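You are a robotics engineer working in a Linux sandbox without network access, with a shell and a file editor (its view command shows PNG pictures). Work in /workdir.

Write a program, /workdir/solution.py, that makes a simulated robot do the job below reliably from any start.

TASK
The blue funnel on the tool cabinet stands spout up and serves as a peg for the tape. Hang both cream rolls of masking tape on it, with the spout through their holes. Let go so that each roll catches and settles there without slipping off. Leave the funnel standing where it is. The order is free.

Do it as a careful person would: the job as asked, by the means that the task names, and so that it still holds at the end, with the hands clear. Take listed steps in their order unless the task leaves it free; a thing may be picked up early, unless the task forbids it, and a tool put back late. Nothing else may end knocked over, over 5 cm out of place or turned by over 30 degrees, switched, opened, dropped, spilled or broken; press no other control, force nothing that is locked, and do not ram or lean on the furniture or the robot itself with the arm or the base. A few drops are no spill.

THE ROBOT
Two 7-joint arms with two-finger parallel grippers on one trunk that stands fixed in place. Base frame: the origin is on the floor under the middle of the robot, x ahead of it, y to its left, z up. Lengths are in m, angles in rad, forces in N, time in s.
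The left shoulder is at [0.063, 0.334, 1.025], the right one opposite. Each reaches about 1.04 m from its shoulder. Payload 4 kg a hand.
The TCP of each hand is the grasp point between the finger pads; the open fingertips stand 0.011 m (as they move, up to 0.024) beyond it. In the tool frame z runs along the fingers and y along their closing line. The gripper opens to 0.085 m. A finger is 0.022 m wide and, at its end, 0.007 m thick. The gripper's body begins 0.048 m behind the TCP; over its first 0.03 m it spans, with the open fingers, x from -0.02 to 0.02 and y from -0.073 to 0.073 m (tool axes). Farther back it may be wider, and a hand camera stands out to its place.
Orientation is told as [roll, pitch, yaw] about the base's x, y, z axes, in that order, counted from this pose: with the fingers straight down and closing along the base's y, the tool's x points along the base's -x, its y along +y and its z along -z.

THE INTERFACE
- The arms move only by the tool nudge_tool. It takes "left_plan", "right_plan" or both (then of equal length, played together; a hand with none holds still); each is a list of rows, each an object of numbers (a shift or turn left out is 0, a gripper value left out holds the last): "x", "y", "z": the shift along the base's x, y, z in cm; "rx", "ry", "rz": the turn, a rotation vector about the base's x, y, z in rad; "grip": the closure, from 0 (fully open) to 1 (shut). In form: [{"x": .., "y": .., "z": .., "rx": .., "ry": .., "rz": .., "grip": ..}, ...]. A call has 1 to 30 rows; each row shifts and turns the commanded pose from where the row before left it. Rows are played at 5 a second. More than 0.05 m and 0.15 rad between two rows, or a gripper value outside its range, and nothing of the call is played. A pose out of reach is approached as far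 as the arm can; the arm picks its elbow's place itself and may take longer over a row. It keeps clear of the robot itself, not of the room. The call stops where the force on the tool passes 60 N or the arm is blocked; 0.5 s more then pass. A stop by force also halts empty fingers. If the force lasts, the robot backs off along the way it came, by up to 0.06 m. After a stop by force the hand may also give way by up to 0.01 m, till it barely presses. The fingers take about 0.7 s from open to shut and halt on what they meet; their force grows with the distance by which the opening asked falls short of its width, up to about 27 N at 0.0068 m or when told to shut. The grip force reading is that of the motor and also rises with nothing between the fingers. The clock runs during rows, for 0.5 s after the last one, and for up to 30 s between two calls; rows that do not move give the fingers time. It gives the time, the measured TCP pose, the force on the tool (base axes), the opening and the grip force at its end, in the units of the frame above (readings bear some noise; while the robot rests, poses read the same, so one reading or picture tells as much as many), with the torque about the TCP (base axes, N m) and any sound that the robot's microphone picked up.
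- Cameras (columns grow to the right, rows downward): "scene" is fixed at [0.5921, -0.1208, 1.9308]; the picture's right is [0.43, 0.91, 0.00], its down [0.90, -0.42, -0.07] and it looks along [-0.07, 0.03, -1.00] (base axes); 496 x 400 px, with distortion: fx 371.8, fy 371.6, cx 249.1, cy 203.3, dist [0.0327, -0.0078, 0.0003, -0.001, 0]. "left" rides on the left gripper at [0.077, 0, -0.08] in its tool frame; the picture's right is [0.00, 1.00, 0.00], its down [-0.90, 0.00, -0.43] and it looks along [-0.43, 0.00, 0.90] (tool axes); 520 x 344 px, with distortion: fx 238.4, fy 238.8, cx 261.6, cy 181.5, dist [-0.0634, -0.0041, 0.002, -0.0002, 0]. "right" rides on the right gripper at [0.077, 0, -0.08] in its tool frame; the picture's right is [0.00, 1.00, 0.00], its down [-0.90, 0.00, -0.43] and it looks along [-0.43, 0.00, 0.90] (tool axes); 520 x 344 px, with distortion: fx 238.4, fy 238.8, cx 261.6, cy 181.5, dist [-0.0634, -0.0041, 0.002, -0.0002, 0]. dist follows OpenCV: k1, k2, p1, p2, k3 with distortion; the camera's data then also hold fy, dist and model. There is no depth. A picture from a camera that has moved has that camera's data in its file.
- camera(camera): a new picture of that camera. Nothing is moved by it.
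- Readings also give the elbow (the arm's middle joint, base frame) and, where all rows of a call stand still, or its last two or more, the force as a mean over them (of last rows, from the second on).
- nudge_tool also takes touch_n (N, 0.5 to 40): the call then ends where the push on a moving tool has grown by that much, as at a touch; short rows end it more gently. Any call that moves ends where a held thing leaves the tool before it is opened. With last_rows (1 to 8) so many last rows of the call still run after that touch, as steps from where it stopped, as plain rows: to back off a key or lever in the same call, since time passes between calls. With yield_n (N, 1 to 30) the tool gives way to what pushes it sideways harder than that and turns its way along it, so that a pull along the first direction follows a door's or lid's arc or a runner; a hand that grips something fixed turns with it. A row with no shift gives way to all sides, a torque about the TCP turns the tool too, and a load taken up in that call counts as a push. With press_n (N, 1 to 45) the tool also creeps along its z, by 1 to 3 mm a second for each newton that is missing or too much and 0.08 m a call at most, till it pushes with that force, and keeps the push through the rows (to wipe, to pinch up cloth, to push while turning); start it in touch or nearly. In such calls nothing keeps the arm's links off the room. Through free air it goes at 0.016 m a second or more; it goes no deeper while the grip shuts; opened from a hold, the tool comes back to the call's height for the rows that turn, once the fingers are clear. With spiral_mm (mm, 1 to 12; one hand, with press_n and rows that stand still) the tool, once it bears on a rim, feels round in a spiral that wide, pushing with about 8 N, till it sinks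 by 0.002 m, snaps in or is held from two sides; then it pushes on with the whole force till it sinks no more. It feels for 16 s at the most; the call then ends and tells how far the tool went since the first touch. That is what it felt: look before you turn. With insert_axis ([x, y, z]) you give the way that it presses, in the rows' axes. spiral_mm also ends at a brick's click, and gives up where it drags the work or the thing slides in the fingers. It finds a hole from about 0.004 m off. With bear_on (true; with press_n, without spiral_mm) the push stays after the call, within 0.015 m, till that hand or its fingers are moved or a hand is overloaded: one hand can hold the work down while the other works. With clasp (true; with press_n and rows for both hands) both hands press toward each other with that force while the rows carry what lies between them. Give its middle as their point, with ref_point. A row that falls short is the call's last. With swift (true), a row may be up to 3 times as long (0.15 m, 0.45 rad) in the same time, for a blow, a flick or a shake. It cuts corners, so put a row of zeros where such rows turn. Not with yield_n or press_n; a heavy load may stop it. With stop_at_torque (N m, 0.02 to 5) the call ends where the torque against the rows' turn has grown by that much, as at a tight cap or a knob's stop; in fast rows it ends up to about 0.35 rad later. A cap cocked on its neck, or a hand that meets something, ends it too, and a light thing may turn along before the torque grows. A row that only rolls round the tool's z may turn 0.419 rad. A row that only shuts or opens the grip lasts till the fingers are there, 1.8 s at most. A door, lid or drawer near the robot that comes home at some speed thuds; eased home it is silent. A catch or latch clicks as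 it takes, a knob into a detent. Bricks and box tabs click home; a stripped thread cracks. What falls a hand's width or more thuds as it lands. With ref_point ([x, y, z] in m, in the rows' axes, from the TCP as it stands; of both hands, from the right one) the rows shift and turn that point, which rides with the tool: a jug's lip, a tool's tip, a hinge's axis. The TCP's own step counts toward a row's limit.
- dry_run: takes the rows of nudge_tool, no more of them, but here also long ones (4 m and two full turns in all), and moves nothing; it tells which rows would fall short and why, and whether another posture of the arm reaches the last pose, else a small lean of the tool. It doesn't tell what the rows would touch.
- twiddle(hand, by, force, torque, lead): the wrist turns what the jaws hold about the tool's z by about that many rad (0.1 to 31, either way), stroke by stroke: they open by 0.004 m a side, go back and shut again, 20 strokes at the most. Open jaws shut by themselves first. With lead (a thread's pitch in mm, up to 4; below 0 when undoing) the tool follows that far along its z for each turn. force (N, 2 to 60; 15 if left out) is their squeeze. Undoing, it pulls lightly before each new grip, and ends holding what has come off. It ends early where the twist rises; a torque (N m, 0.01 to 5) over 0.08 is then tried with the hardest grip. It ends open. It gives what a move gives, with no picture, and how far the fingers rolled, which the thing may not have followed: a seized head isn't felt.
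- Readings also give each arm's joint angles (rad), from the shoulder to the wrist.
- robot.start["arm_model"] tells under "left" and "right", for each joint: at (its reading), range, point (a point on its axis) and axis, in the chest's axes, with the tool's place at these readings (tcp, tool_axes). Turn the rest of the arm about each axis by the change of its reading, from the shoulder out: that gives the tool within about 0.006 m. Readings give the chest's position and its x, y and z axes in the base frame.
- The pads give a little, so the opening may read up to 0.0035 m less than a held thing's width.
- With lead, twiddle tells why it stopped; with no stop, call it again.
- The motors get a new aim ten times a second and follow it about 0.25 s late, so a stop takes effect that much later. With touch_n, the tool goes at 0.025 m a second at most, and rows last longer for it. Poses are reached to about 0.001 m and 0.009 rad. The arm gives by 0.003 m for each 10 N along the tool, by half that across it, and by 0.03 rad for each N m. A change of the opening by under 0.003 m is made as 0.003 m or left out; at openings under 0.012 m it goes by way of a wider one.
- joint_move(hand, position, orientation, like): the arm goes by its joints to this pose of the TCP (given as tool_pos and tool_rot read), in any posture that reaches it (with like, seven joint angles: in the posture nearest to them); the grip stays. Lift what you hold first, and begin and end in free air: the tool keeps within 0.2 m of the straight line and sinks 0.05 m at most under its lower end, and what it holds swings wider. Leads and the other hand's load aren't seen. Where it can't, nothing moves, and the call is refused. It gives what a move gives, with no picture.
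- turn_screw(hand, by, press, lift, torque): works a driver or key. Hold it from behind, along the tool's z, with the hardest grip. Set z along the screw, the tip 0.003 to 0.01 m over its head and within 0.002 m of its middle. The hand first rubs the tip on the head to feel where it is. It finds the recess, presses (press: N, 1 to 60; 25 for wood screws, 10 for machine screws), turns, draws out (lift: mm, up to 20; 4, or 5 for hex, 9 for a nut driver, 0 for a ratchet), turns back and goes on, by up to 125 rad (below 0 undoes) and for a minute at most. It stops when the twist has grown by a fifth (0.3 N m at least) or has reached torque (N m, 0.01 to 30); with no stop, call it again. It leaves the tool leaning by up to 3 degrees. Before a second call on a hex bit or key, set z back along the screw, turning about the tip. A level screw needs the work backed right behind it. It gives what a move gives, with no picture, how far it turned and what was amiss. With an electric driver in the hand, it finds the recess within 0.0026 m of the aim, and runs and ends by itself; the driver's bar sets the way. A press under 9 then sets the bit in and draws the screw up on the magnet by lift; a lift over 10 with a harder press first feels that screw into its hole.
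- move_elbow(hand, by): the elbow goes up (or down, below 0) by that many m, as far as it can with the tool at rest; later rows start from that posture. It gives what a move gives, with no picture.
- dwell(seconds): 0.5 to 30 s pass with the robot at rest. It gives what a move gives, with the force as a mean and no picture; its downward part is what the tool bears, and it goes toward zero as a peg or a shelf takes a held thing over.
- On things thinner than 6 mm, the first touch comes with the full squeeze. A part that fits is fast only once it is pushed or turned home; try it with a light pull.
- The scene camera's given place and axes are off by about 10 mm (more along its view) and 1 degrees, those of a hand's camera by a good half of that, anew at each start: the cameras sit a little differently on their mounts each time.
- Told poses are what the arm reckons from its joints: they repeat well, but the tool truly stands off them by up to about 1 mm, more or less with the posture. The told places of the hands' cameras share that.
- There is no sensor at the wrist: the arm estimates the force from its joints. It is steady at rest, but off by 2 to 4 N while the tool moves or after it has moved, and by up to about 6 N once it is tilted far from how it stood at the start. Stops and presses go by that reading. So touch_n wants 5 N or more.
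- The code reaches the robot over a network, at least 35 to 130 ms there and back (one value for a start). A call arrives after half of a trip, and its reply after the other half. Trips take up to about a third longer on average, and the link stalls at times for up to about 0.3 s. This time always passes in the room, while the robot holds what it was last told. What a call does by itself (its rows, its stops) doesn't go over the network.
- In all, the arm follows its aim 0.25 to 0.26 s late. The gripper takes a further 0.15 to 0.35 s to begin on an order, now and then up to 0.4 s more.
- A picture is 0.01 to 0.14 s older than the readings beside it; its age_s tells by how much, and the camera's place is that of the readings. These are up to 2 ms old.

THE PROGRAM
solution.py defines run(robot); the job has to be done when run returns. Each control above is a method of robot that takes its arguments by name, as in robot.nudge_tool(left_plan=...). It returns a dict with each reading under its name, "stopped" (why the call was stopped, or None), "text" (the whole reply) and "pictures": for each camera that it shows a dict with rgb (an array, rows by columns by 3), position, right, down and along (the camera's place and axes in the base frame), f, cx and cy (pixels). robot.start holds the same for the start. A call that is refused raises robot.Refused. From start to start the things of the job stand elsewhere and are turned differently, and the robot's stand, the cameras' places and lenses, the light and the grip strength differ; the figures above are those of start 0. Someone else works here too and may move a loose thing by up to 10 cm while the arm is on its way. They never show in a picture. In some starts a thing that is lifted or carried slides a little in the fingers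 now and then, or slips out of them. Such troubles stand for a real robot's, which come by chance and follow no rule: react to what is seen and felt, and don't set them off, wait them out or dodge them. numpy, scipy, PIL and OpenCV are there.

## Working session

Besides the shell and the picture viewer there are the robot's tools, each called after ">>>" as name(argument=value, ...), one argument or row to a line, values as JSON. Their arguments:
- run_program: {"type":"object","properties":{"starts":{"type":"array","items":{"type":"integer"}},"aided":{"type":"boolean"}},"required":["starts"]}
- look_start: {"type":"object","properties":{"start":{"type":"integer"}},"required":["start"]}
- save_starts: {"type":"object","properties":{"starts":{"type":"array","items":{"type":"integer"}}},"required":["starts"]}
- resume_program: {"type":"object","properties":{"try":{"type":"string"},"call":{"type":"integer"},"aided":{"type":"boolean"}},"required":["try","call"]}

Start 0 reads:
time_s: 0.0
left_tool_pos: [0.367, 0.0824, 1.2086]
left_tool_rot: [0.0, 0.0, 0.0]
left_contact_force: [0.0, 0.0, 0.0]
left_moment: [0.0, 0.0, 0.0]
left_gripper_width: 0.0851
left_gripper_force: 0.1
left_joint angles: [0.635, 0.22, -0.058, 1.086, 0.012, 1.836, 2.454]
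left_elbow: [0.1373, 0.2802, 1.4349]
right_tool_pos: [0.3145, -0.2063, 1.2088]
right_tool_rot: [0.0, 0.0, 0.0]
right_contact_force: [0.0, 0.0, 0.0]
right_moment: [0.0, 0.0, 0.0]
right_gripper_width: 0.0851
right_gripper_force: 0.1
right_joint angles: [0.82, -0.066, 0.337, 1.398, 0.023, 1.806, 2.663]
right_elbow: [0.046, -0.353, 1.4451]
chest position: [-0.0002, 0.0001, 1.0249]
chest axes: [[1.0, 0.0, 0.0], [0.0, 1.0, 0.0], [0.0, 0.0, 1.0]]
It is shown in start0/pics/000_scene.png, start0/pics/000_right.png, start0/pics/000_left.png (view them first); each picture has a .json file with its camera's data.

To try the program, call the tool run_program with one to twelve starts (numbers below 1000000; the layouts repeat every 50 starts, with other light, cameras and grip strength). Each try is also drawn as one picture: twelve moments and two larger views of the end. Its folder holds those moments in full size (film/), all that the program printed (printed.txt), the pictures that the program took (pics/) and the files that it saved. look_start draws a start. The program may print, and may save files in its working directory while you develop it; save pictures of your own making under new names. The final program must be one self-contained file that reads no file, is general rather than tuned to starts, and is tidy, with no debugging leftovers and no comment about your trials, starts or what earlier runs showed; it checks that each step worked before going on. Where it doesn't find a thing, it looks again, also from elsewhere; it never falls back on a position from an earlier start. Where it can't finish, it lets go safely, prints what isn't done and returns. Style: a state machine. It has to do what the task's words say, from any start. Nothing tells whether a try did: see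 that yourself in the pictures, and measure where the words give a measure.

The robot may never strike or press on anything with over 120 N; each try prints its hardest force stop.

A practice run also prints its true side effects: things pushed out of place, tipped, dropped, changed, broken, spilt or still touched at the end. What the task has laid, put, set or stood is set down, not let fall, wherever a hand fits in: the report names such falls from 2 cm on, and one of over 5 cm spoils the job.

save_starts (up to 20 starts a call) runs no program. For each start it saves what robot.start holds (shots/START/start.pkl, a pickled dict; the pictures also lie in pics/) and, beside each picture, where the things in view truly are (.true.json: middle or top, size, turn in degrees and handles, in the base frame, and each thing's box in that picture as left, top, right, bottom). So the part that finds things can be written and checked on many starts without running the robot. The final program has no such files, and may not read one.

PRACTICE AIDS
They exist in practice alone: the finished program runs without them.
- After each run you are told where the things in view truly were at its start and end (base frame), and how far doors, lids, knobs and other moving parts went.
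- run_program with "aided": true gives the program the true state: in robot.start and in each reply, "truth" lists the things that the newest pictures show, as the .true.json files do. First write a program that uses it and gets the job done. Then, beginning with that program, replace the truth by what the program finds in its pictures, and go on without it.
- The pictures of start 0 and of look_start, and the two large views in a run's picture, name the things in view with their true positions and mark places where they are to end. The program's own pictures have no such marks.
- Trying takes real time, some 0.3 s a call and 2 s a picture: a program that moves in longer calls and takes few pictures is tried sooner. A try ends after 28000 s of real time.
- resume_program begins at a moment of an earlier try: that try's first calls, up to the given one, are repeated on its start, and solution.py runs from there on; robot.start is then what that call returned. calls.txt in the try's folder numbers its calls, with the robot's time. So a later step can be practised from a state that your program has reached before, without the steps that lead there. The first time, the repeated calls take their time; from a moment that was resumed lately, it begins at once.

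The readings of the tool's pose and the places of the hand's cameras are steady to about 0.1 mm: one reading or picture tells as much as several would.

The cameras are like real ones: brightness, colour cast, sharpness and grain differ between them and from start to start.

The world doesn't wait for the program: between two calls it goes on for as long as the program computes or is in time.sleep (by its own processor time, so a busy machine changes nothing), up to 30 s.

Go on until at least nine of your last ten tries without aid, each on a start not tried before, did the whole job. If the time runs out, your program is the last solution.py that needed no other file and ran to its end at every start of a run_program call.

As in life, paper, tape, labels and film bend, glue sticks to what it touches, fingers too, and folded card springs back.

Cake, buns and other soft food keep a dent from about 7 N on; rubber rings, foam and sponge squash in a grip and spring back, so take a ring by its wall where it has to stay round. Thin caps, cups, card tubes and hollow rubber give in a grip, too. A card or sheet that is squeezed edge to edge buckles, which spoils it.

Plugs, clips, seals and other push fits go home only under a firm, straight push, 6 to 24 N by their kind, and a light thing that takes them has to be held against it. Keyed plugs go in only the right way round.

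```bash
cd /workdir; ls -laR . | head -50; cat start0/pics/*.json; nproc; python3 -c "import cv2, scipy, numpy; print(cv2.__version__, scipy.__version__, numpy.__version__)"
```

```text
.:
total 16
drwxr-xr-x  4 agent agent 4096 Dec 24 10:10 .
drwxr-xr-x 22 root  root  4096 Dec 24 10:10 ..
drwxr-xr-x  2 agent agent 4096 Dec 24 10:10 pics
drwxr-xr-x  3 agent agent 4096 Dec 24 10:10 start0

./pics:
total 8
drwxr-xr-x 2 agent agent 4096 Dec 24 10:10 .
drwxr-xr-x 4 agent agent 4096 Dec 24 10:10 ..

./start0:
total 12
drwxr-xr-x 3 agent agent 4096 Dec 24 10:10 .
drwxr-xr-x 4 agent agent 4096 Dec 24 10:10 ..
drwxr-xr-x 2 agent agent 4096 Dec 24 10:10 pics

./start0/pics:
total 788
drwxr-xr-x 2 agent agent   4096 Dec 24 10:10 .
drwxr-xr-x 3 agent agent   4096 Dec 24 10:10 ..
-rw-r--r-- 1 agent agent    273 Jan  1  1970 000_left.json
-rw-r--r-- 1 agent agent 263533 Jan  1  1970 000_left.png
-rw-r--r-- 1 agent agent    272 Jan  1  1970 000_right.json
-rw-r--r-- 1 agent agent 245592 Jan  1  1970 000_right.png
-rw-r--r-- 1 agent agent    275 Jan  1  1970 000_scene.json
-rw-r--r-- 1 agent agent 270343 Jan  1  1970 000_scene.png
{"position": [0.2906, 0.0821, 1.288], "right": [-0.0006, 1.0, 0.0003], "down": [0.9025, 0.0004, 0.4306], "along": [0.4306, 0.0005, -0.9025], "f": 238.4, "cx": 261.6, "cy": 181.5, "fy": 238.8, "dist": [-0.0634, -0.0041, 0.002, -0.0002, 0], "model": "radial", "age_s": 0.072}{"position": [0.2378, -0.2067, 1.2883], "right": [-0.0003, 1.0, 0.0004], "down": [0.9026, 0.0, 0.4305], "along": [0.4305, 0.0004, -0.9026], "f": 238.4, "cx": 261.6, "cy": 181.5, "fy": 238.8, "dist": [-0.0634, -0.0041, 0.002, -0.0002, 0], "model": "radial", "age_s": 0.073}{"position": [0.5921, -0.1208, 1.9308], "right": [0.4254, 0.905, 0.0], "down": [0.9026, -0.4242, -0.0727], "along": [-0.0658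, 0.0309, -0.9974], "f": 371.8, "cx": 249.1, "cy": 203.3, "fy": 371.6, "dist": [0.0327, -0.0078, 0.0003, -0.001, 0], "model": "radial", "age_s": 0.076}2
4.12.0 1.16.1 2.3.5
```

View /workdir/start0/pics/000_scene.png

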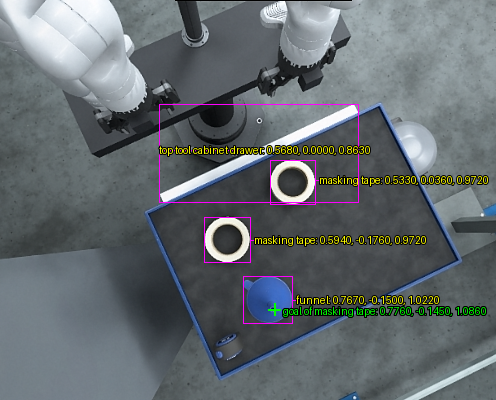

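View /workdir/start0/pics/000_right.png

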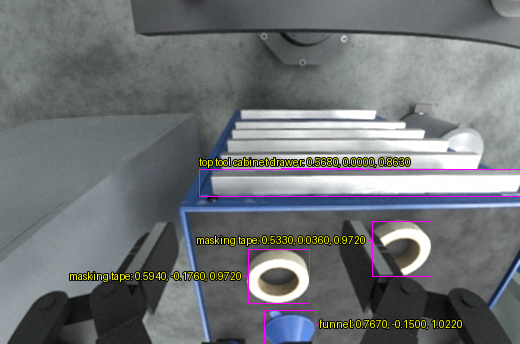

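View /workdir/start0/pics/000_left.png

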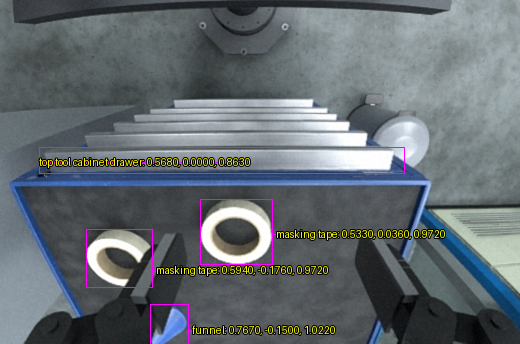

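>>> save_starts(
  starts=[0,1,2,3,4,5,6,7,8,9,10,11,12,13,14,15,16,17,18,19],
)

```text
shots/0: start.pkl, pics/000_scene.true.json, pics/000_right.true.json, pics/000_left.true.json
shots/1: start.pkl, pics/000_scene.true.json, pics/000_right.true.json, pics/000_left.true.json
shots/2: start.pkl, pics/000_scene.true.json, pics/000_right.true.json, pics/000_left.true.json
shots/3: start.pkl, pics/000_scene.true.json, pics/000_right.true.json, pics/000_left.true.json
shots/4: start.pkl, pics/000_scene.true.json, pics/000_right.true.json, pics/000_left.true.json
shots/5: start.pkl, pics/000_scene.true.json, pics/000_right.true.json, pics/000_left.true.json
shots/6: start.pkl, pics/000_scene.true.json, pics/000_right.true.json, pics/000_left.true.json
shots/7: start.pkl, pics/000_scene.true.json, pics/000_right.true.json, pics/000_left.true.json
shots/8: start.pkl, pics/000_scene.true.json, pics/000_right.true.json, pics/000_left.true.json
shots/9: start.pkl, pics/000_scene.true.json, pics/000_right.true.json, pics/000_left.true.json
shots/10: start.pkl, pics/000_scene.true.json, pics/000_right.true.json, pics/000_left.true.json
shots/11: start.pkl, pics/000_scene.true.json, pics/000_right.true.json, pics/000_left.true.json
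shots/12: start.pkl, pics/000_scene.true.json, pics/000_right.true.json, pics/000_left.true.json
shots/13: start.pkl, pics/000_scene.true.json, pics/000_right.true.json, pics/000_left.true.json
shots/14: start.pkl, pics/000_scene.true.json, pics/000_right.true.json, pics/000_left.true.json
shots/15: start.pkl, pics/000_scene.true.json, pics/000_right.true.json, pics/000_left.true.json
shots/16: start.pkl, pics/000_scene.true.json, pics/000_right.true.json, pics/000_left.true.json
shots/17: start.pkl, pics/000_scene.true.json, pics/000_right.true.json, pics/000_left.true.json
shots/18: start.pkl, pics/000_scene.true.json, pics/000_right.true.json, pics/000_left.true.json
shots/19: start.pkl, pics/000_scene.true.json, pics/000_right.true.json, pics/000_left.true.json
```

```bash
cd /workdir; ls -R shots/0; cat shots/0/pics/000_scene.true.json; echo; python3 -c "
import pickle
s=pickle.load(open('shots/0/start.pkl','rb'))
for k,v in s.items():
    if k=='pictures':
        for c,p in v.items(): print(c,{a:(b if a!='rgb' else b.shape) for a,b in p.items()})
    else: print(k,repr(v))
"
```

```text
shots/0:
pics
start.pkl

shots/0/pics:
000_left.json
000_left.png
000_left.true.json
000_right.json
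000_right.png
000_right.true.json
000_scene.json
000_scene.png
000_scene.true.json
{"time_s": 0.0, "things": [{"name": "masking tape", "centre": [0.594, -0.176, 0.972], "size": [0.112, 0.112, 0.025], "yaw": 109.0, "tilt": 0, "foot_top_z": [0.96, 0.985], "box": [204, 217, 250, 262]}, {"name": "funnel", "centre": [0.767, -0.15, 1.022], "size": [0.135, 0.115, 0.125], "yaw": -149.0, "tilt": 0, "foot_top_z": [0.96, 1.085], "box": [243, 276, 292, 323]}, {"name": "masking tape", "centre": [0.533, 0.036, 0.972], "size": [0.112, 0.112, 0.025], "yaw": -68.0, "tilt": 0, "foot_top_z": [0.96, 0.985], "box": [270, 160, 315, 204]}, {"name": "top tool cabinet drawer", "centre": [0.568, 0.0, 0.863], "handles": [[0.408, 0.0, 0.912]], "moves": "slides", "axis": [-1.0, 0.0, 0.0], "now": 0.0, "shut_open": [0.0, 0.375], "box": [159, 104, 358, 202]}]}
stopped None
text 'time_s: 0.0\nleft_tool_pos: [0.367, 0.0824, 1.2086]\nleft_tool_rot: [0.0, 0.0, 0.0]\nleft_contact_force: [0.0, 0.0, 0.0]\nleft_moment: [0.0, 0.0, 0.0]\nleft_gripper_width: 0.0851\nleft_gripper_force: 0.1\nleft_joint angles: [0.635, 0.22, -0.058, 1.086, 0.012, 1.836, 2.454]\nleft_elbow: [0.1373, 0.2802, 1.4349]\nright_tool_pos: [0.3145, -0.2063, 1.2088]\nright_tool_rot: [0.0, 0.0, 0.0]\nright_contact_force: [0.0, 0.0, 0.0]\nright_moment: [0.0, 0.0, 0.0]\nright_gripper_width: 0.0851\nright_gripper_force: 0.1\nright_joint angles: [0.82, -0.066, 0.337, 1.398, 0.023, 1.806, 2.663]\nright_elbow: [0.046, -0.353, 1.4451]\nchest position: [-0.0002, 0.0001, 1.0249]\nchest axes: [[1.0, 0.0, 0.0], [0.0, 1.0, 0.0], [0.0, 0.0, 1.0]]'
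time_s 0.0
left_tool_pos [0.367, 0.0824, 1.2086]
left_tool_rot [0.0, 0.0, 0.0]
left_contact_force [0.0, 0.0, 0.0]
left_moment [0.0, 0.0, 0.0]
left_gripper_width 0.0851
left_gripper_force 0.1
left_joint angles [0.635, 0.22, -0.058, 1.086, 0.012, 1.836, 2.454]
left_elbow [0.1373, 0.2802, 1.4349]
right_tool_pos [0.3145, -0.2063, 1.2088]
right_tool_rot [0.0, 0.0, 0.0]
right_contact_force [0.0, 0.0, 0.0]
right_moment [0.0, 0.0, 0.0]
right_gripper_width 0.0851
right_gripper_force 0.1
right_joint angles [0.82, -0.066, 0.337, 1.398, 0.023, 1.806, 2.663]
right_elbow [0.046, -0.353, 1.4451]
chest position [-0.0002, 0.0001, 1.0249]
chest axes [[1.0, 0.0, 0.0], [0.0, 1.0, 0.0], [0.0, 0.0, 1.0]]
scene {'position': array([ 0.5921, -0.1208,  1.9308]), 'right': array([0.4254, 0.905 , 0.    ]), 'down': array([ 0.9026, -0.4242, -0.0727]), 'along': array([-0.0658,  0.0309, -0.9974]), 'f': 371.8, 'cx': 249.1, 'cy': 203.3, 'fy': 371.6, 'dist': array([ 0.0327, -0.0078,  0.0003, -0.001 ,  0.    ]), 'model': 'radial', 'age_s': 0.076, 'rgb': (400, 496, 3)}
right {'position': array([ 0.2378, -0.2067,  1.2883]), 'right': array([-3.e-04,  1.e+00,  4.e-04]), 'down': array([0.9026, 0.    , 0.4305]), 'along': array([ 4.305e-01,  4.000e-04, -9.026e-01]), 'f': 238.4, 'cx': 261.6, 'cy': 181.5, 'fy': 238.8, 'dist': array([-0.0634, -0.0041,  0.002 , -0.0002,  0.    ]), 'model': 'radial', 'age_s': 0.073, 'rgb': (344, 520, 3)}
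left {'position': array([0.2906, 0.0821, 1.288 ]), 'right': array([-6.e-04,  1.e+00,  3.e-04]), 'down': array([9.025e-01, 4.000e-04, 4.306e-01]), 'along': array([ 4.306e-01,  5.000e-04, -9.025e-01]), 'f': 238.4, 'cx': 261.6, 'cy': 181.5, 'fy': 238.8, 'dist': array([-0.0634, -0.0041,  0.002 , -0.0002,  0.    ]), 'model': 'radial', 'age_s': 0.072, 'rgb': (344, 520, 3)}
arm_model {'left': {'at': [0.63513, 0.22009, -0.05725, 1.08542, 0.01292, 1.83609, 2.45376], 'range': [[-3.05433, 3.05433], [-2.19911, 2.19911], [-3.05433, 3.05433], [0.03491, 2.53073], [-3.05433, 3.05433], [-2.04204, 2.04204], [-3.05433, 3.05433]], 'point': [[0.06, 0.33, -0.1284], [0.0632, 0.3343, 0.0], [0.1039, 0.3122, 0.2053], [0.1368, 0.2801, 0.4107], [0.2882, 0.1475, 0.4655], [0.3671, 0.0825, 0.4933], [0.367, 0.0823, 0.3258]], 'axis': [[0.0, 0.0, -1.0], [0.5933, 0.805, 0.0], [0.1757, -0.1295, 0.9759], [0.6372, 0.7706, -0.0125], [0.7457, -0.6124, 0.2625], [0.6347, 0.7728, -0.0001], [0.0002, -0.0002, -1.0]], 'slides': [False, False, False, False, False, False, False], 'tcp': [0.367, 0.0823, 0.1838], 'tool_axes': [[-1.0, -0.0002, -0.0002], [-0.0002, 1.0, -0.0002], [0.0002, -0.0002, -1.0]]}, 'right': {'at': [0.82048, -0.0672, 0.33737, 1.39836, 0.02269, 1.80676, 2.66285], 'range': [[-3.05433, 3.05433], [-2.19911, 2.19911], [-3.05433, 3.05433], [0.03491, 2.53073], [-3.05433, 3.05433], [-2.04204, 2.04204], [-3.05433, 3.05433]], 'point': [[0.06, -0.33, -0.1284], [0.0639, -0.3337, 0.0], [0.059, -0.3483, 0.2099], [0.0464, -0.353, 0.42], [0.2233, -0.2541, 0.4688], [0.3147, -0.2065, 0.4936], [0.3145, -0.2064, 0.3261]], 'axis': [[0.0, 0.0, 1.0], [-0.7315, 0.6818, 0.0], [0.0458, 0.0491, -0.9977], [-0.465, 0.885, 0.0222], [-0.8631, -0.4477, -0.2337], [-0.4604, 0.8877, 0.0001], [0.0002, 0.0, 1.0]], 'slides': [False, False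, False, False, False, False, False], 'tcp': [0.3145, -0.2064, 0.1841], 'tool_axes': [[-1.0, 0.0003, 0.0002], [0.0003, 1.0, 0.0], [-0.0002, 0.0, -1.0]]}}
```

>>> save_starts(
  starts=[20,21,22,23,24,25,26,27,28,29],
)

```text
shots/20: start.pkl, pics/000_scene.true.json, pics/000_right.true.json, pics/000_left.true.json
shots/21: start.pkl, pics/000_scene.true.json, pics/000_right.true.json, pics/000_left.true.json
shots/22: start.pkl, pics/000_scene.true.json, pics/000_right.true.json, pics/000_left.true.json
shots/23: start.pkl, pics/000_scene.true.json, pics/000_right.true.json, pics/000_left.true.json
shots/24: start.pkl, pics/000_scene.true.json, pics/000_right.true.json, pics/000_left.true.json
shots/25: start.pkl, pics/000_scene.true.json, pics/000_right.true.json, pics/000_left.true.json
shots/26: start.pkl, pics/000_scene.true.json, pics/000_right.true.json, pics/000_left.true.json
shots/27: start.pkl, pics/000_scene.true.json, pics/000_right.true.json, pics/000_left.true.json
shots/28: start.pkl, pics/000_scene.true.json, pics/000_right.true.json, pics/000_left.true.json
shots/29: start.pkl, pics/000_scene.true.json, pics/000_right.true.json, pics/000_left.true.json
```

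```bash
cd /workdir; python3 -c "
import json,pickle,numpy as np,cv2
ims=[]
for i in range(30):
    t=json.load(open(f'shots/{i}/pics/000_scene.true.json'))
    s=pickle.load(open(f'shots/{i}/start.pkl','rb'))
    print(i,[(x['name'][:6],x['centre'],x.get('size'),x.get('yaw'),x.get('foot_top_z')) for x in t['things'] if 'drawer' not in x['name']], s['left_tool_pos'], s['right_tool_pos'], s['chest position'])
    im=s['pictures']['scene']['rgb'][:,:,::-1].copy()
    cv2.putText(im,str(i),(5,20),0,0.7,(0,255,255),2)
    ims.append(im)
for k in range(3):
  sub=ims[k*12:(k+1)*12]
  while len(sub)<12: sub.append(np.zeros_like(ims[0]))
  cv2.imwrite(f'm{k}.png',np.vstack([np.hstack(sub[r*4:r*4+4]) for r in range(3)]))
"
```

```text
0 [('maskin', [0.594, -0.176, 0.972], [0.112, 0.112, 0.025], 109.0, [0.96, 0.985]), ('funnel', [0.767, -0.15, 1.022], [0.135, 0.115, 0.125], -149.0, [0.96, 1.085]), ('maskin', [0.533, 0.036, 0.972], [0.112, 0.112, 0.025], -68.0, [0.96, 0.985])] [0.367, 0.0824, 1.2086] [0.3145, -0.2063, 1.2088] [-0.0002, 0.0001, 1.0249]
1 [('maskin', [0.565, 0.015, 0.972], [0.112, 0.112, 0.025], -30.0, [0.96, 0.985]), ('funnel', [0.816, 0.218, 1.022], [0.135, 0.115, 0.125], -165.0, [0.96, 1.085]), ('maskin', [0.645, 0.258, 0.972], [0.112, 0.112, 0.025], 66.0, [0.96, 0.985])] [0.3556, 0.2915, 1.2084] [0.3746, -0.0284, 1.2468] [-0.0001, 0.0, 1.0248]
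2 [('maskin', [0.606, -0.304, 0.972], [0.112, 0.112, 0.025], 76.0, [0.96, 0.985]), ('funnel', [0.782, 0.03, 1.022], [0.135, 0.115, 0.125], 103.0, [0.96, 1.085]), ('maskin', [0.552, -0.099, 0.972], [0.112, 0.112, 0.025], -104.0, [0.96, 0.985]), ('left s', [0.459, -0.838, 0.92], None, None, None)] [0.3682, 0.0761, 1.2084] [0.2654, -0.6135, 1.234] [0.0, -0.0001, 1.0249]
3 [('maskin', [0.631, -0.104, 0.972], [0.112, 0.112, 0.025], -134.0, [0.96, 0.985]), ('funnel', [0.738, 0.065, 1.022], [0.135, 0.115, 0.125], -99.0, [0.96, 1.085]), ('maskin', [0.674, 0.234, 0.972], [0.112, 0.112, 0.025], 108.0, [0.96, 0.985]), ('left s', [0.459, -0.788, 0.92], None, None, None)] [0.3277, 0.1849, 1.209] [0.338, -0.5433, 1.2078] [-0.0001, 0.0001, 1.0247]
4 [('maskin', [0.482, -0.034, 0.972], [0.112, 0.112, 0.025], 6.0, [0.96, 0.985]), ('funnel', [0.713, 0.234, 1.022], [0.135, 0.115, 0.125], -155.0, [0.96, 1.085]), ('maskin', [0.498, 0.245, 0.972], [0.112, 0.112, 0.025], -172.0, [0.96, 0.985])] [0.3439, 0.3048, 1.2367] [0.3692, -0.0758, 1.2087] [-0.0, -0.0, 1.0249]
5 [('maskin', [0.553, -0.161, 0.972], [0.112, 0.112, 0.025], -46.0, [0.96, 0.985]), ('funnel', [0.538, 0.181, 1.022], [0.135, 0.115, 0.125], -2.0, [0.96, 1.085]), ('maskin', [0.746, 0.253, 0.972], [0.112, 0.112, 0.025], -68.0, [0.96, 0.985])] [0.3717, 0.2706, 1.2084] [0.3606, -0.1093, 1.2084] [-0.0, -0.0001, 1.0248]
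6 [('maskin', [0.53, -0.17, 0.972], [0.112, 0.112, 0.025], 146.0, [0.96, 0.985]), ('funnel', [0.711, -0.126, 1.022], [0.135, 0.115, 0.125], -146.0, [0.96, 1.085]), ('maskin', [0.516, 0.2, 0.972], [0.112, 0.112, 0.025], 58.0, [0.96, 0.985])] [0.3577, 0.1163, 1.2442] [0.3442, -0.1524, 1.2084] [0.0001, 0.0001, 1.0249]
7 [('maskin', [0.622, -0.037, 0.972], [0.112, 0.112, 0.025], 129.0, [0.96, 0.985]), ('funnel', [0.793, 0.15, 1.022], [0.135, 0.115, 0.125], -155.0, [0.96, 1.085]), ('maskin', [0.594, 0.215, 0.972], [0.112, 0.112, 0.025], 32.0, [0.96, 0.985])] [0.3373, 0.1687, 1.2083] [0.3668, -0.0814, 1.2084] [0.0001, -0.0001, 1.0245]
8 [('maskin', [0.606, 0.068, 0.972], [0.112, 0.112, 0.025], 39.0, [0.96, 0.985]), ('funnel', [0.842, 0.29, 1.022], [0.135, 0.115, 0.125], -123.0, [0.96, 1.085]), ('maskin', [0.587, 0.26, 0.972], [0.112, 0.112, 0.025], -166.0, [0.96, 0.985])] [0.3035, 0.2228, 1.25] [0.3723, -0.0509, 1.2091] [0.0001, 0.0, 1.0248]
9 [('maskin', [0.57, -0.025, 0.972], [0.112, 0.112, 0.025], 167.0, [0.96, 0.985]), ('funnel', [0.68, 0.175, 1.022], [0.135, 0.115, 0.125], 80.0, [0.96, 1.085]), ('maskin', [0.512, 0.297, 0.972], [0.112, 0.112, 0.025], 125.0, [0.96, 0.985]), ('tape m', [0.829, 0.063, 0.993], [0.072, 0.032, 0.067], -90.0, [0.96, 1.027])] [0.3635, 0.2818, 1.2085] [0.4571, -0.051, 1.2089] [0.0001, -0.0001, 1.0247]
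10 [('maskin', [0.597, -0.106, 0.972], [0.112, 0.112, 0.025], -100.0, [0.96, 0.985]), ('funnel', [0.758, 0.262, 1.022], [0.135, 0.115, 0.125], 170.0, [0.96, 1.085]), ('maskin', [0.591, 0.078, 0.972], [0.112, 0.112, 0.025], -6.0, [0.96, 0.985])] [0.3228, 0.192, 1.2087] [0.3512, -0.135, 1.2089] [-0.0001, -0.0001, 1.0248]
11 [('maskin', [0.588, 0.056, 0.972], [0.112, 0.112, 0.025], -28.0, [0.96, 0.985]), ('funnel', [0.745, 0.067, 1.022], [0.135, 0.115, 0.125], 87.0, [0.96, 1.085]), ('maskin', [0.743, 0.226, 0.972], [0.112, 0.112, 0.025], -101.0, [0.96, 0.985])] [0.3703, 0.2729, 1.2085] [0.3666, -0.0841, 1.2087] [0.0001, 0.0, 1.0249]
12 [('maskin', [0.533, -0.042, 0.972], [0.112, 0.112, 0.025], 164.0, [0.96, 0.985]), ('funnel', [0.724, 0.177, 1.022], [0.135, 0.115, 0.125], -96.0, [0.96, 1.085]), ('maskin', [0.571, 0.188, 0.972], [0.112, 0.112, 0.025], -96.0, [0.96, 0.985])] [0.3242, 0.1908, 1.2083] [0.3594, -0.1101, 1.2317] [0.0, 0.0, 1.0249]
13 [('maskin', [0.57, -0.138, 0.972], [0.112, 0.112, 0.025], 116.0, [0.96, 0.985]), ('funnel', [0.57, 0.045, 1.022], [0.135, 0.115, 0.125], 146.0, [0.96, 1.085]), ('maskin', [0.536, 0.219, 0.972], [0.112, 0.112, 0.025], -82.0, [0.96, 0.985])] [0.3305, 0.1801, 1.2081] [0.349, -0.1408, 1.2087] [-0.0, -0.0002, 1.0248]
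14 [('maskin', [0.676, -0.117, 0.972], [0.112, 0.112, 0.025], 4.0, [0.96, 0.985]), ('funnel', [0.734, 0.047, 1.022], [0.135, 0.115, 0.125], -174.0, [0.96, 1.085]), ('maskin', [0.558, 0.138, 0.972], [0.112, 0.112, 0.025], 66.0, [0.96, 0.985])] [0.3455, 0.1485, 1.2084] [0.3403, -0.1581, 1.2086] [-0.0001, 0.0, 1.0245]
15 [('maskin', [0.627, -0.062, 0.972], [0.112, 0.112, 0.025], 178.0, [0.96, 0.985]), ('funnel', [0.663, -0.233, 1.022], [0.135, 0.115, 0.125], 151.0, [0.96, 1.085]), ('maskin', [0.619, 0.124, 0.972], [0.112, 0.112, 0.025], -71.0, [0.96, 0.985])] [0.3613, 0.1056, 1.2084] [0.3329, -0.1752, 1.2085] [0.0, -0.0001, 1.0249]
16 [('maskin', [0.52, -0.117, 0.972], [0.112, 0.112, 0.025], -166.0, [0.96, 0.985]), ('funnel', [0.76, 0.065, 1.022], [0.135, 0.115, 0.125], 27.0, [0.96, 1.085]), ('maskin', [0.575, 0.249, 0.972], [0.112, 0.112, 0.025], -73.0, [0.96, 0.985])] [0.3367, 0.1684, 1.2086] [0.363, -0.0983, 1.2078] [0.0001, -0.0001, 1.0249]
17 [('maskin', [0.525, -0.109, 0.972], [0.112, 0.112, 0.025], -105.0, [0.96, 0.985]), ('funnel', [0.823, -0.016, 1.022], [0.135, 0.115, 0.125], -87.0, [0.96, 1.085]), ('maskin', [0.685, 0.157, 0.972], [0.112, 0.112, 0.025], -28.0, [0.96, 0.985])] [0.344, 0.1523, 1.2086] [0.3589, -0.1121, 1.2083] [-0.0001, -0.0001, 1.0249]
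18 [('maskin', [0.635, -0.287, 0.972], [0.112, 0.112, 0.025], -6.0, [0.96, 0.985]), ('funnel', [0.742, -0.066, 1.022], [0.135, 0.115, 0.125], 11.0, [0.96, 1.085]), ('maskin', [0.727, 0.129, 0.972], [0.112, 0.112, 0.025], 154.0, [0.96, 0.985]), ('left s', [0.509, -0.838, 0.92], None, None, None)] [0.3655, 0.0886, 1.2082] [0.289, -0.5953, 1.2086] [0.0002, -0.0, 1.025]
19 [('maskin', [0.578, -0.053, 0.972], [0.112, 0.112, 0.025], 102.0, [0.96, 0.985]), ('funnel', [0.776, 0.127, 1.022], [0.135, 0.115, 0.125], 72.0, [0.96, 1.085]), ('maskin', [0.505, 0.107, 0.972], [0.112, 0.112, 0.025], -39.0, [0.96, 0.985])] [0.335, 0.1714, 1.208] [0.3493, -0.1393, 1.2084] [-0.0002, 0.0, 1.0249]
20 [('maskin', [0.588, -0.119, 0.972], [0.112, 0.112, 0.025], -52.0, [0.96, 0.985]), ('funnel', [0.791, 0.151, 1.022], [0.135, 0.115, 0.125], 72.0, [0.96, 1.085]), ('maskin', [0.606, 0.192, 0.972], [0.112, 0.112, 0.025], 40.0, [0.96, 0.985])] [0.3096, 0.2138, 1.2086] [0.3682, -0.0784, 1.2085] [0.0, -0.0001, 1.0248]
21 [('maskin', [0.607, -0.162, 0.972], [0.112, 0.112, 0.025], -35.0, [0.96, 0.985]), ('funnel', [0.728, 0.093, 1.022], [0.135, 0.115, 0.125], 57.0, [0.96, 1.085]), ('maskin', [0.56, 0.237, 0.972], [0.112, 0.112, 0.025], -100.0, [0.96, 0.985])] [0.3237, 0.1917, 1.2085] [0.3448, -0.151, 1.2345] [0.0001, 0.0, 1.0249]
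22 [('maskin', [0.582, -0.132, 0.972], [0.112, 0.112, 0.025], 15.0, [0.96, 0.985]), ('funnel', [0.791, 0.1, 1.022], [0.135, 0.115, 0.125], 71.0, [0.96, 1.085]), ('maskin', [0.529, 0.197, 0.972], [0.112, 0.112, 0.025], 120.0, [0.96, 0.985])] [0.3459, 0.1459, 1.2087] [0.3634, -0.0957, 1.2086] [0.0001, 0.0001, 1.0249]
23 [('maskin', [0.659, -0.209, 0.972], [0.112, 0.112, 0.025], 97.0, [0.96, 0.985]), ('funnel', [0.854, 0.145, 1.022], [0.135, 0.115, 0.125], -3.0, [0.96, 1.085]), ('maskin', [0.605, -0.028, 0.972], [0.112, 0.112, 0.025], 17.0, [0.96, 0.985]), ('left s', [0.509, -0.788, 0.92], None, None, None)] [0.3499, 0.1391, 1.2339] [0.3044, -0.5807, 1.23] [0.0001, -0.0001, 1.0246]
24 [('maskin', [0.54, -0.122, 0.972], [0.112, 0.112, 0.025], 38.0, [0.96, 0.985]), ('funnel', [0.714, -0.027, 1.022], [0.135, 0.115, 0.125], 112.0, [0.96, 1.085]), ('maskin', [0.552, 0.122, 0.972], [0.112, 0.112, 0.025], 3.0, [0.96, 0.985])] [0.3506, 0.1359, 1.2086] [0.3566, -0.1199, 1.2078] [-0.0001, 0.0, 1.0248]
25 [('maskin', [0.532, 0.029, 0.972], [0.112, 0.112, 0.025], 52.0, [0.96, 0.985]), ('funnel', [0.774, 0.211, 1.022], [0.135, 0.115, 0.125], 38.0, [0.96, 1.085]), ('maskin', [0.47, 0.209, 0.972], [0.112, 0.112, 0.025], 113.0, [0.96, 0.985])] [0.3076, 0.2169, 1.2083] [0.372, -0.0587, 1.2086] [0.0001, -0.0001, 1.0248]
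26 [('maskin', [0.521, -0.238, 0.972], [0.112, 0.112, 0.025], 69.0, [0.96, 0.985]), ('funnel', [0.631, -0.062, 1.022], [0.135, 0.115, 0.125], -73.0, [0.96, 1.085]), ('maskin', [0.613, 0.201, 0.972], [0.112, 0.112, 0.025], 173.0, [0.96, 0.985])] [0.3503, 0.1372, 1.2086] [0.3287, -0.1827, 1.2083] [-0.0001, -0.0002, 1.0248]
27 [('maskin', [0.524, -0.014, 0.972], [0.112, 0.112, 0.025], -122.0, [0.96, 0.985]), ('funnel', [0.761, 0.029, 1.022], [0.135, 0.115, 0.125], -70.0, [0.96, 1.085]), ('maskin', [0.535, 0.226, 0.972], [0.112, 0.112, 0.025], -22.0, [0.96, 0.985])] [0.3309, 0.1796, 1.2083] [0.3701, -0.0685, 1.2079] [-0.0001, -0.0001, 1.0249]
28 [('maskin', [0.514, -0.242, 0.972], [0.112, 0.112, 0.025], 72.0, [0.96, 0.985]), ('funnel', [0.742, 0.199, 1.022], [0.135, 0.115, 0.125], 110.0, [0.96, 1.085]), ('maskin', [0.715, -0.106, 0.972], [0.112, 0.112, 0.025], 157.0, [0.96, 0.985])] [0.3515, 0.1328, 1.2087] [0.3414, -0.1581, 1.2086] [0.0, 0.0002, 1.0248]
29 [('maskin', [0.717, -0.241, 0.972], [0.112, 0.112, 0.025], 33.0, [0.96, 0.985]), ('funnel', [0.839, 0.166, 1.022], [0.135, 0.115, 0.125], -85.0, [0.96, 1.085]), ('maskin', [0.579, 0.223, 0.972], [0.112, 0.112, 0.025], -46.0, [0.96, 0.985]), ('left s', [0.509, -0.788, 0.92], None, None, None)] [0.3492, 0.1398, 1.2085] [0.3325, -0.5505, 1.208] [0.0002, -0.0001, 1.0247]
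```

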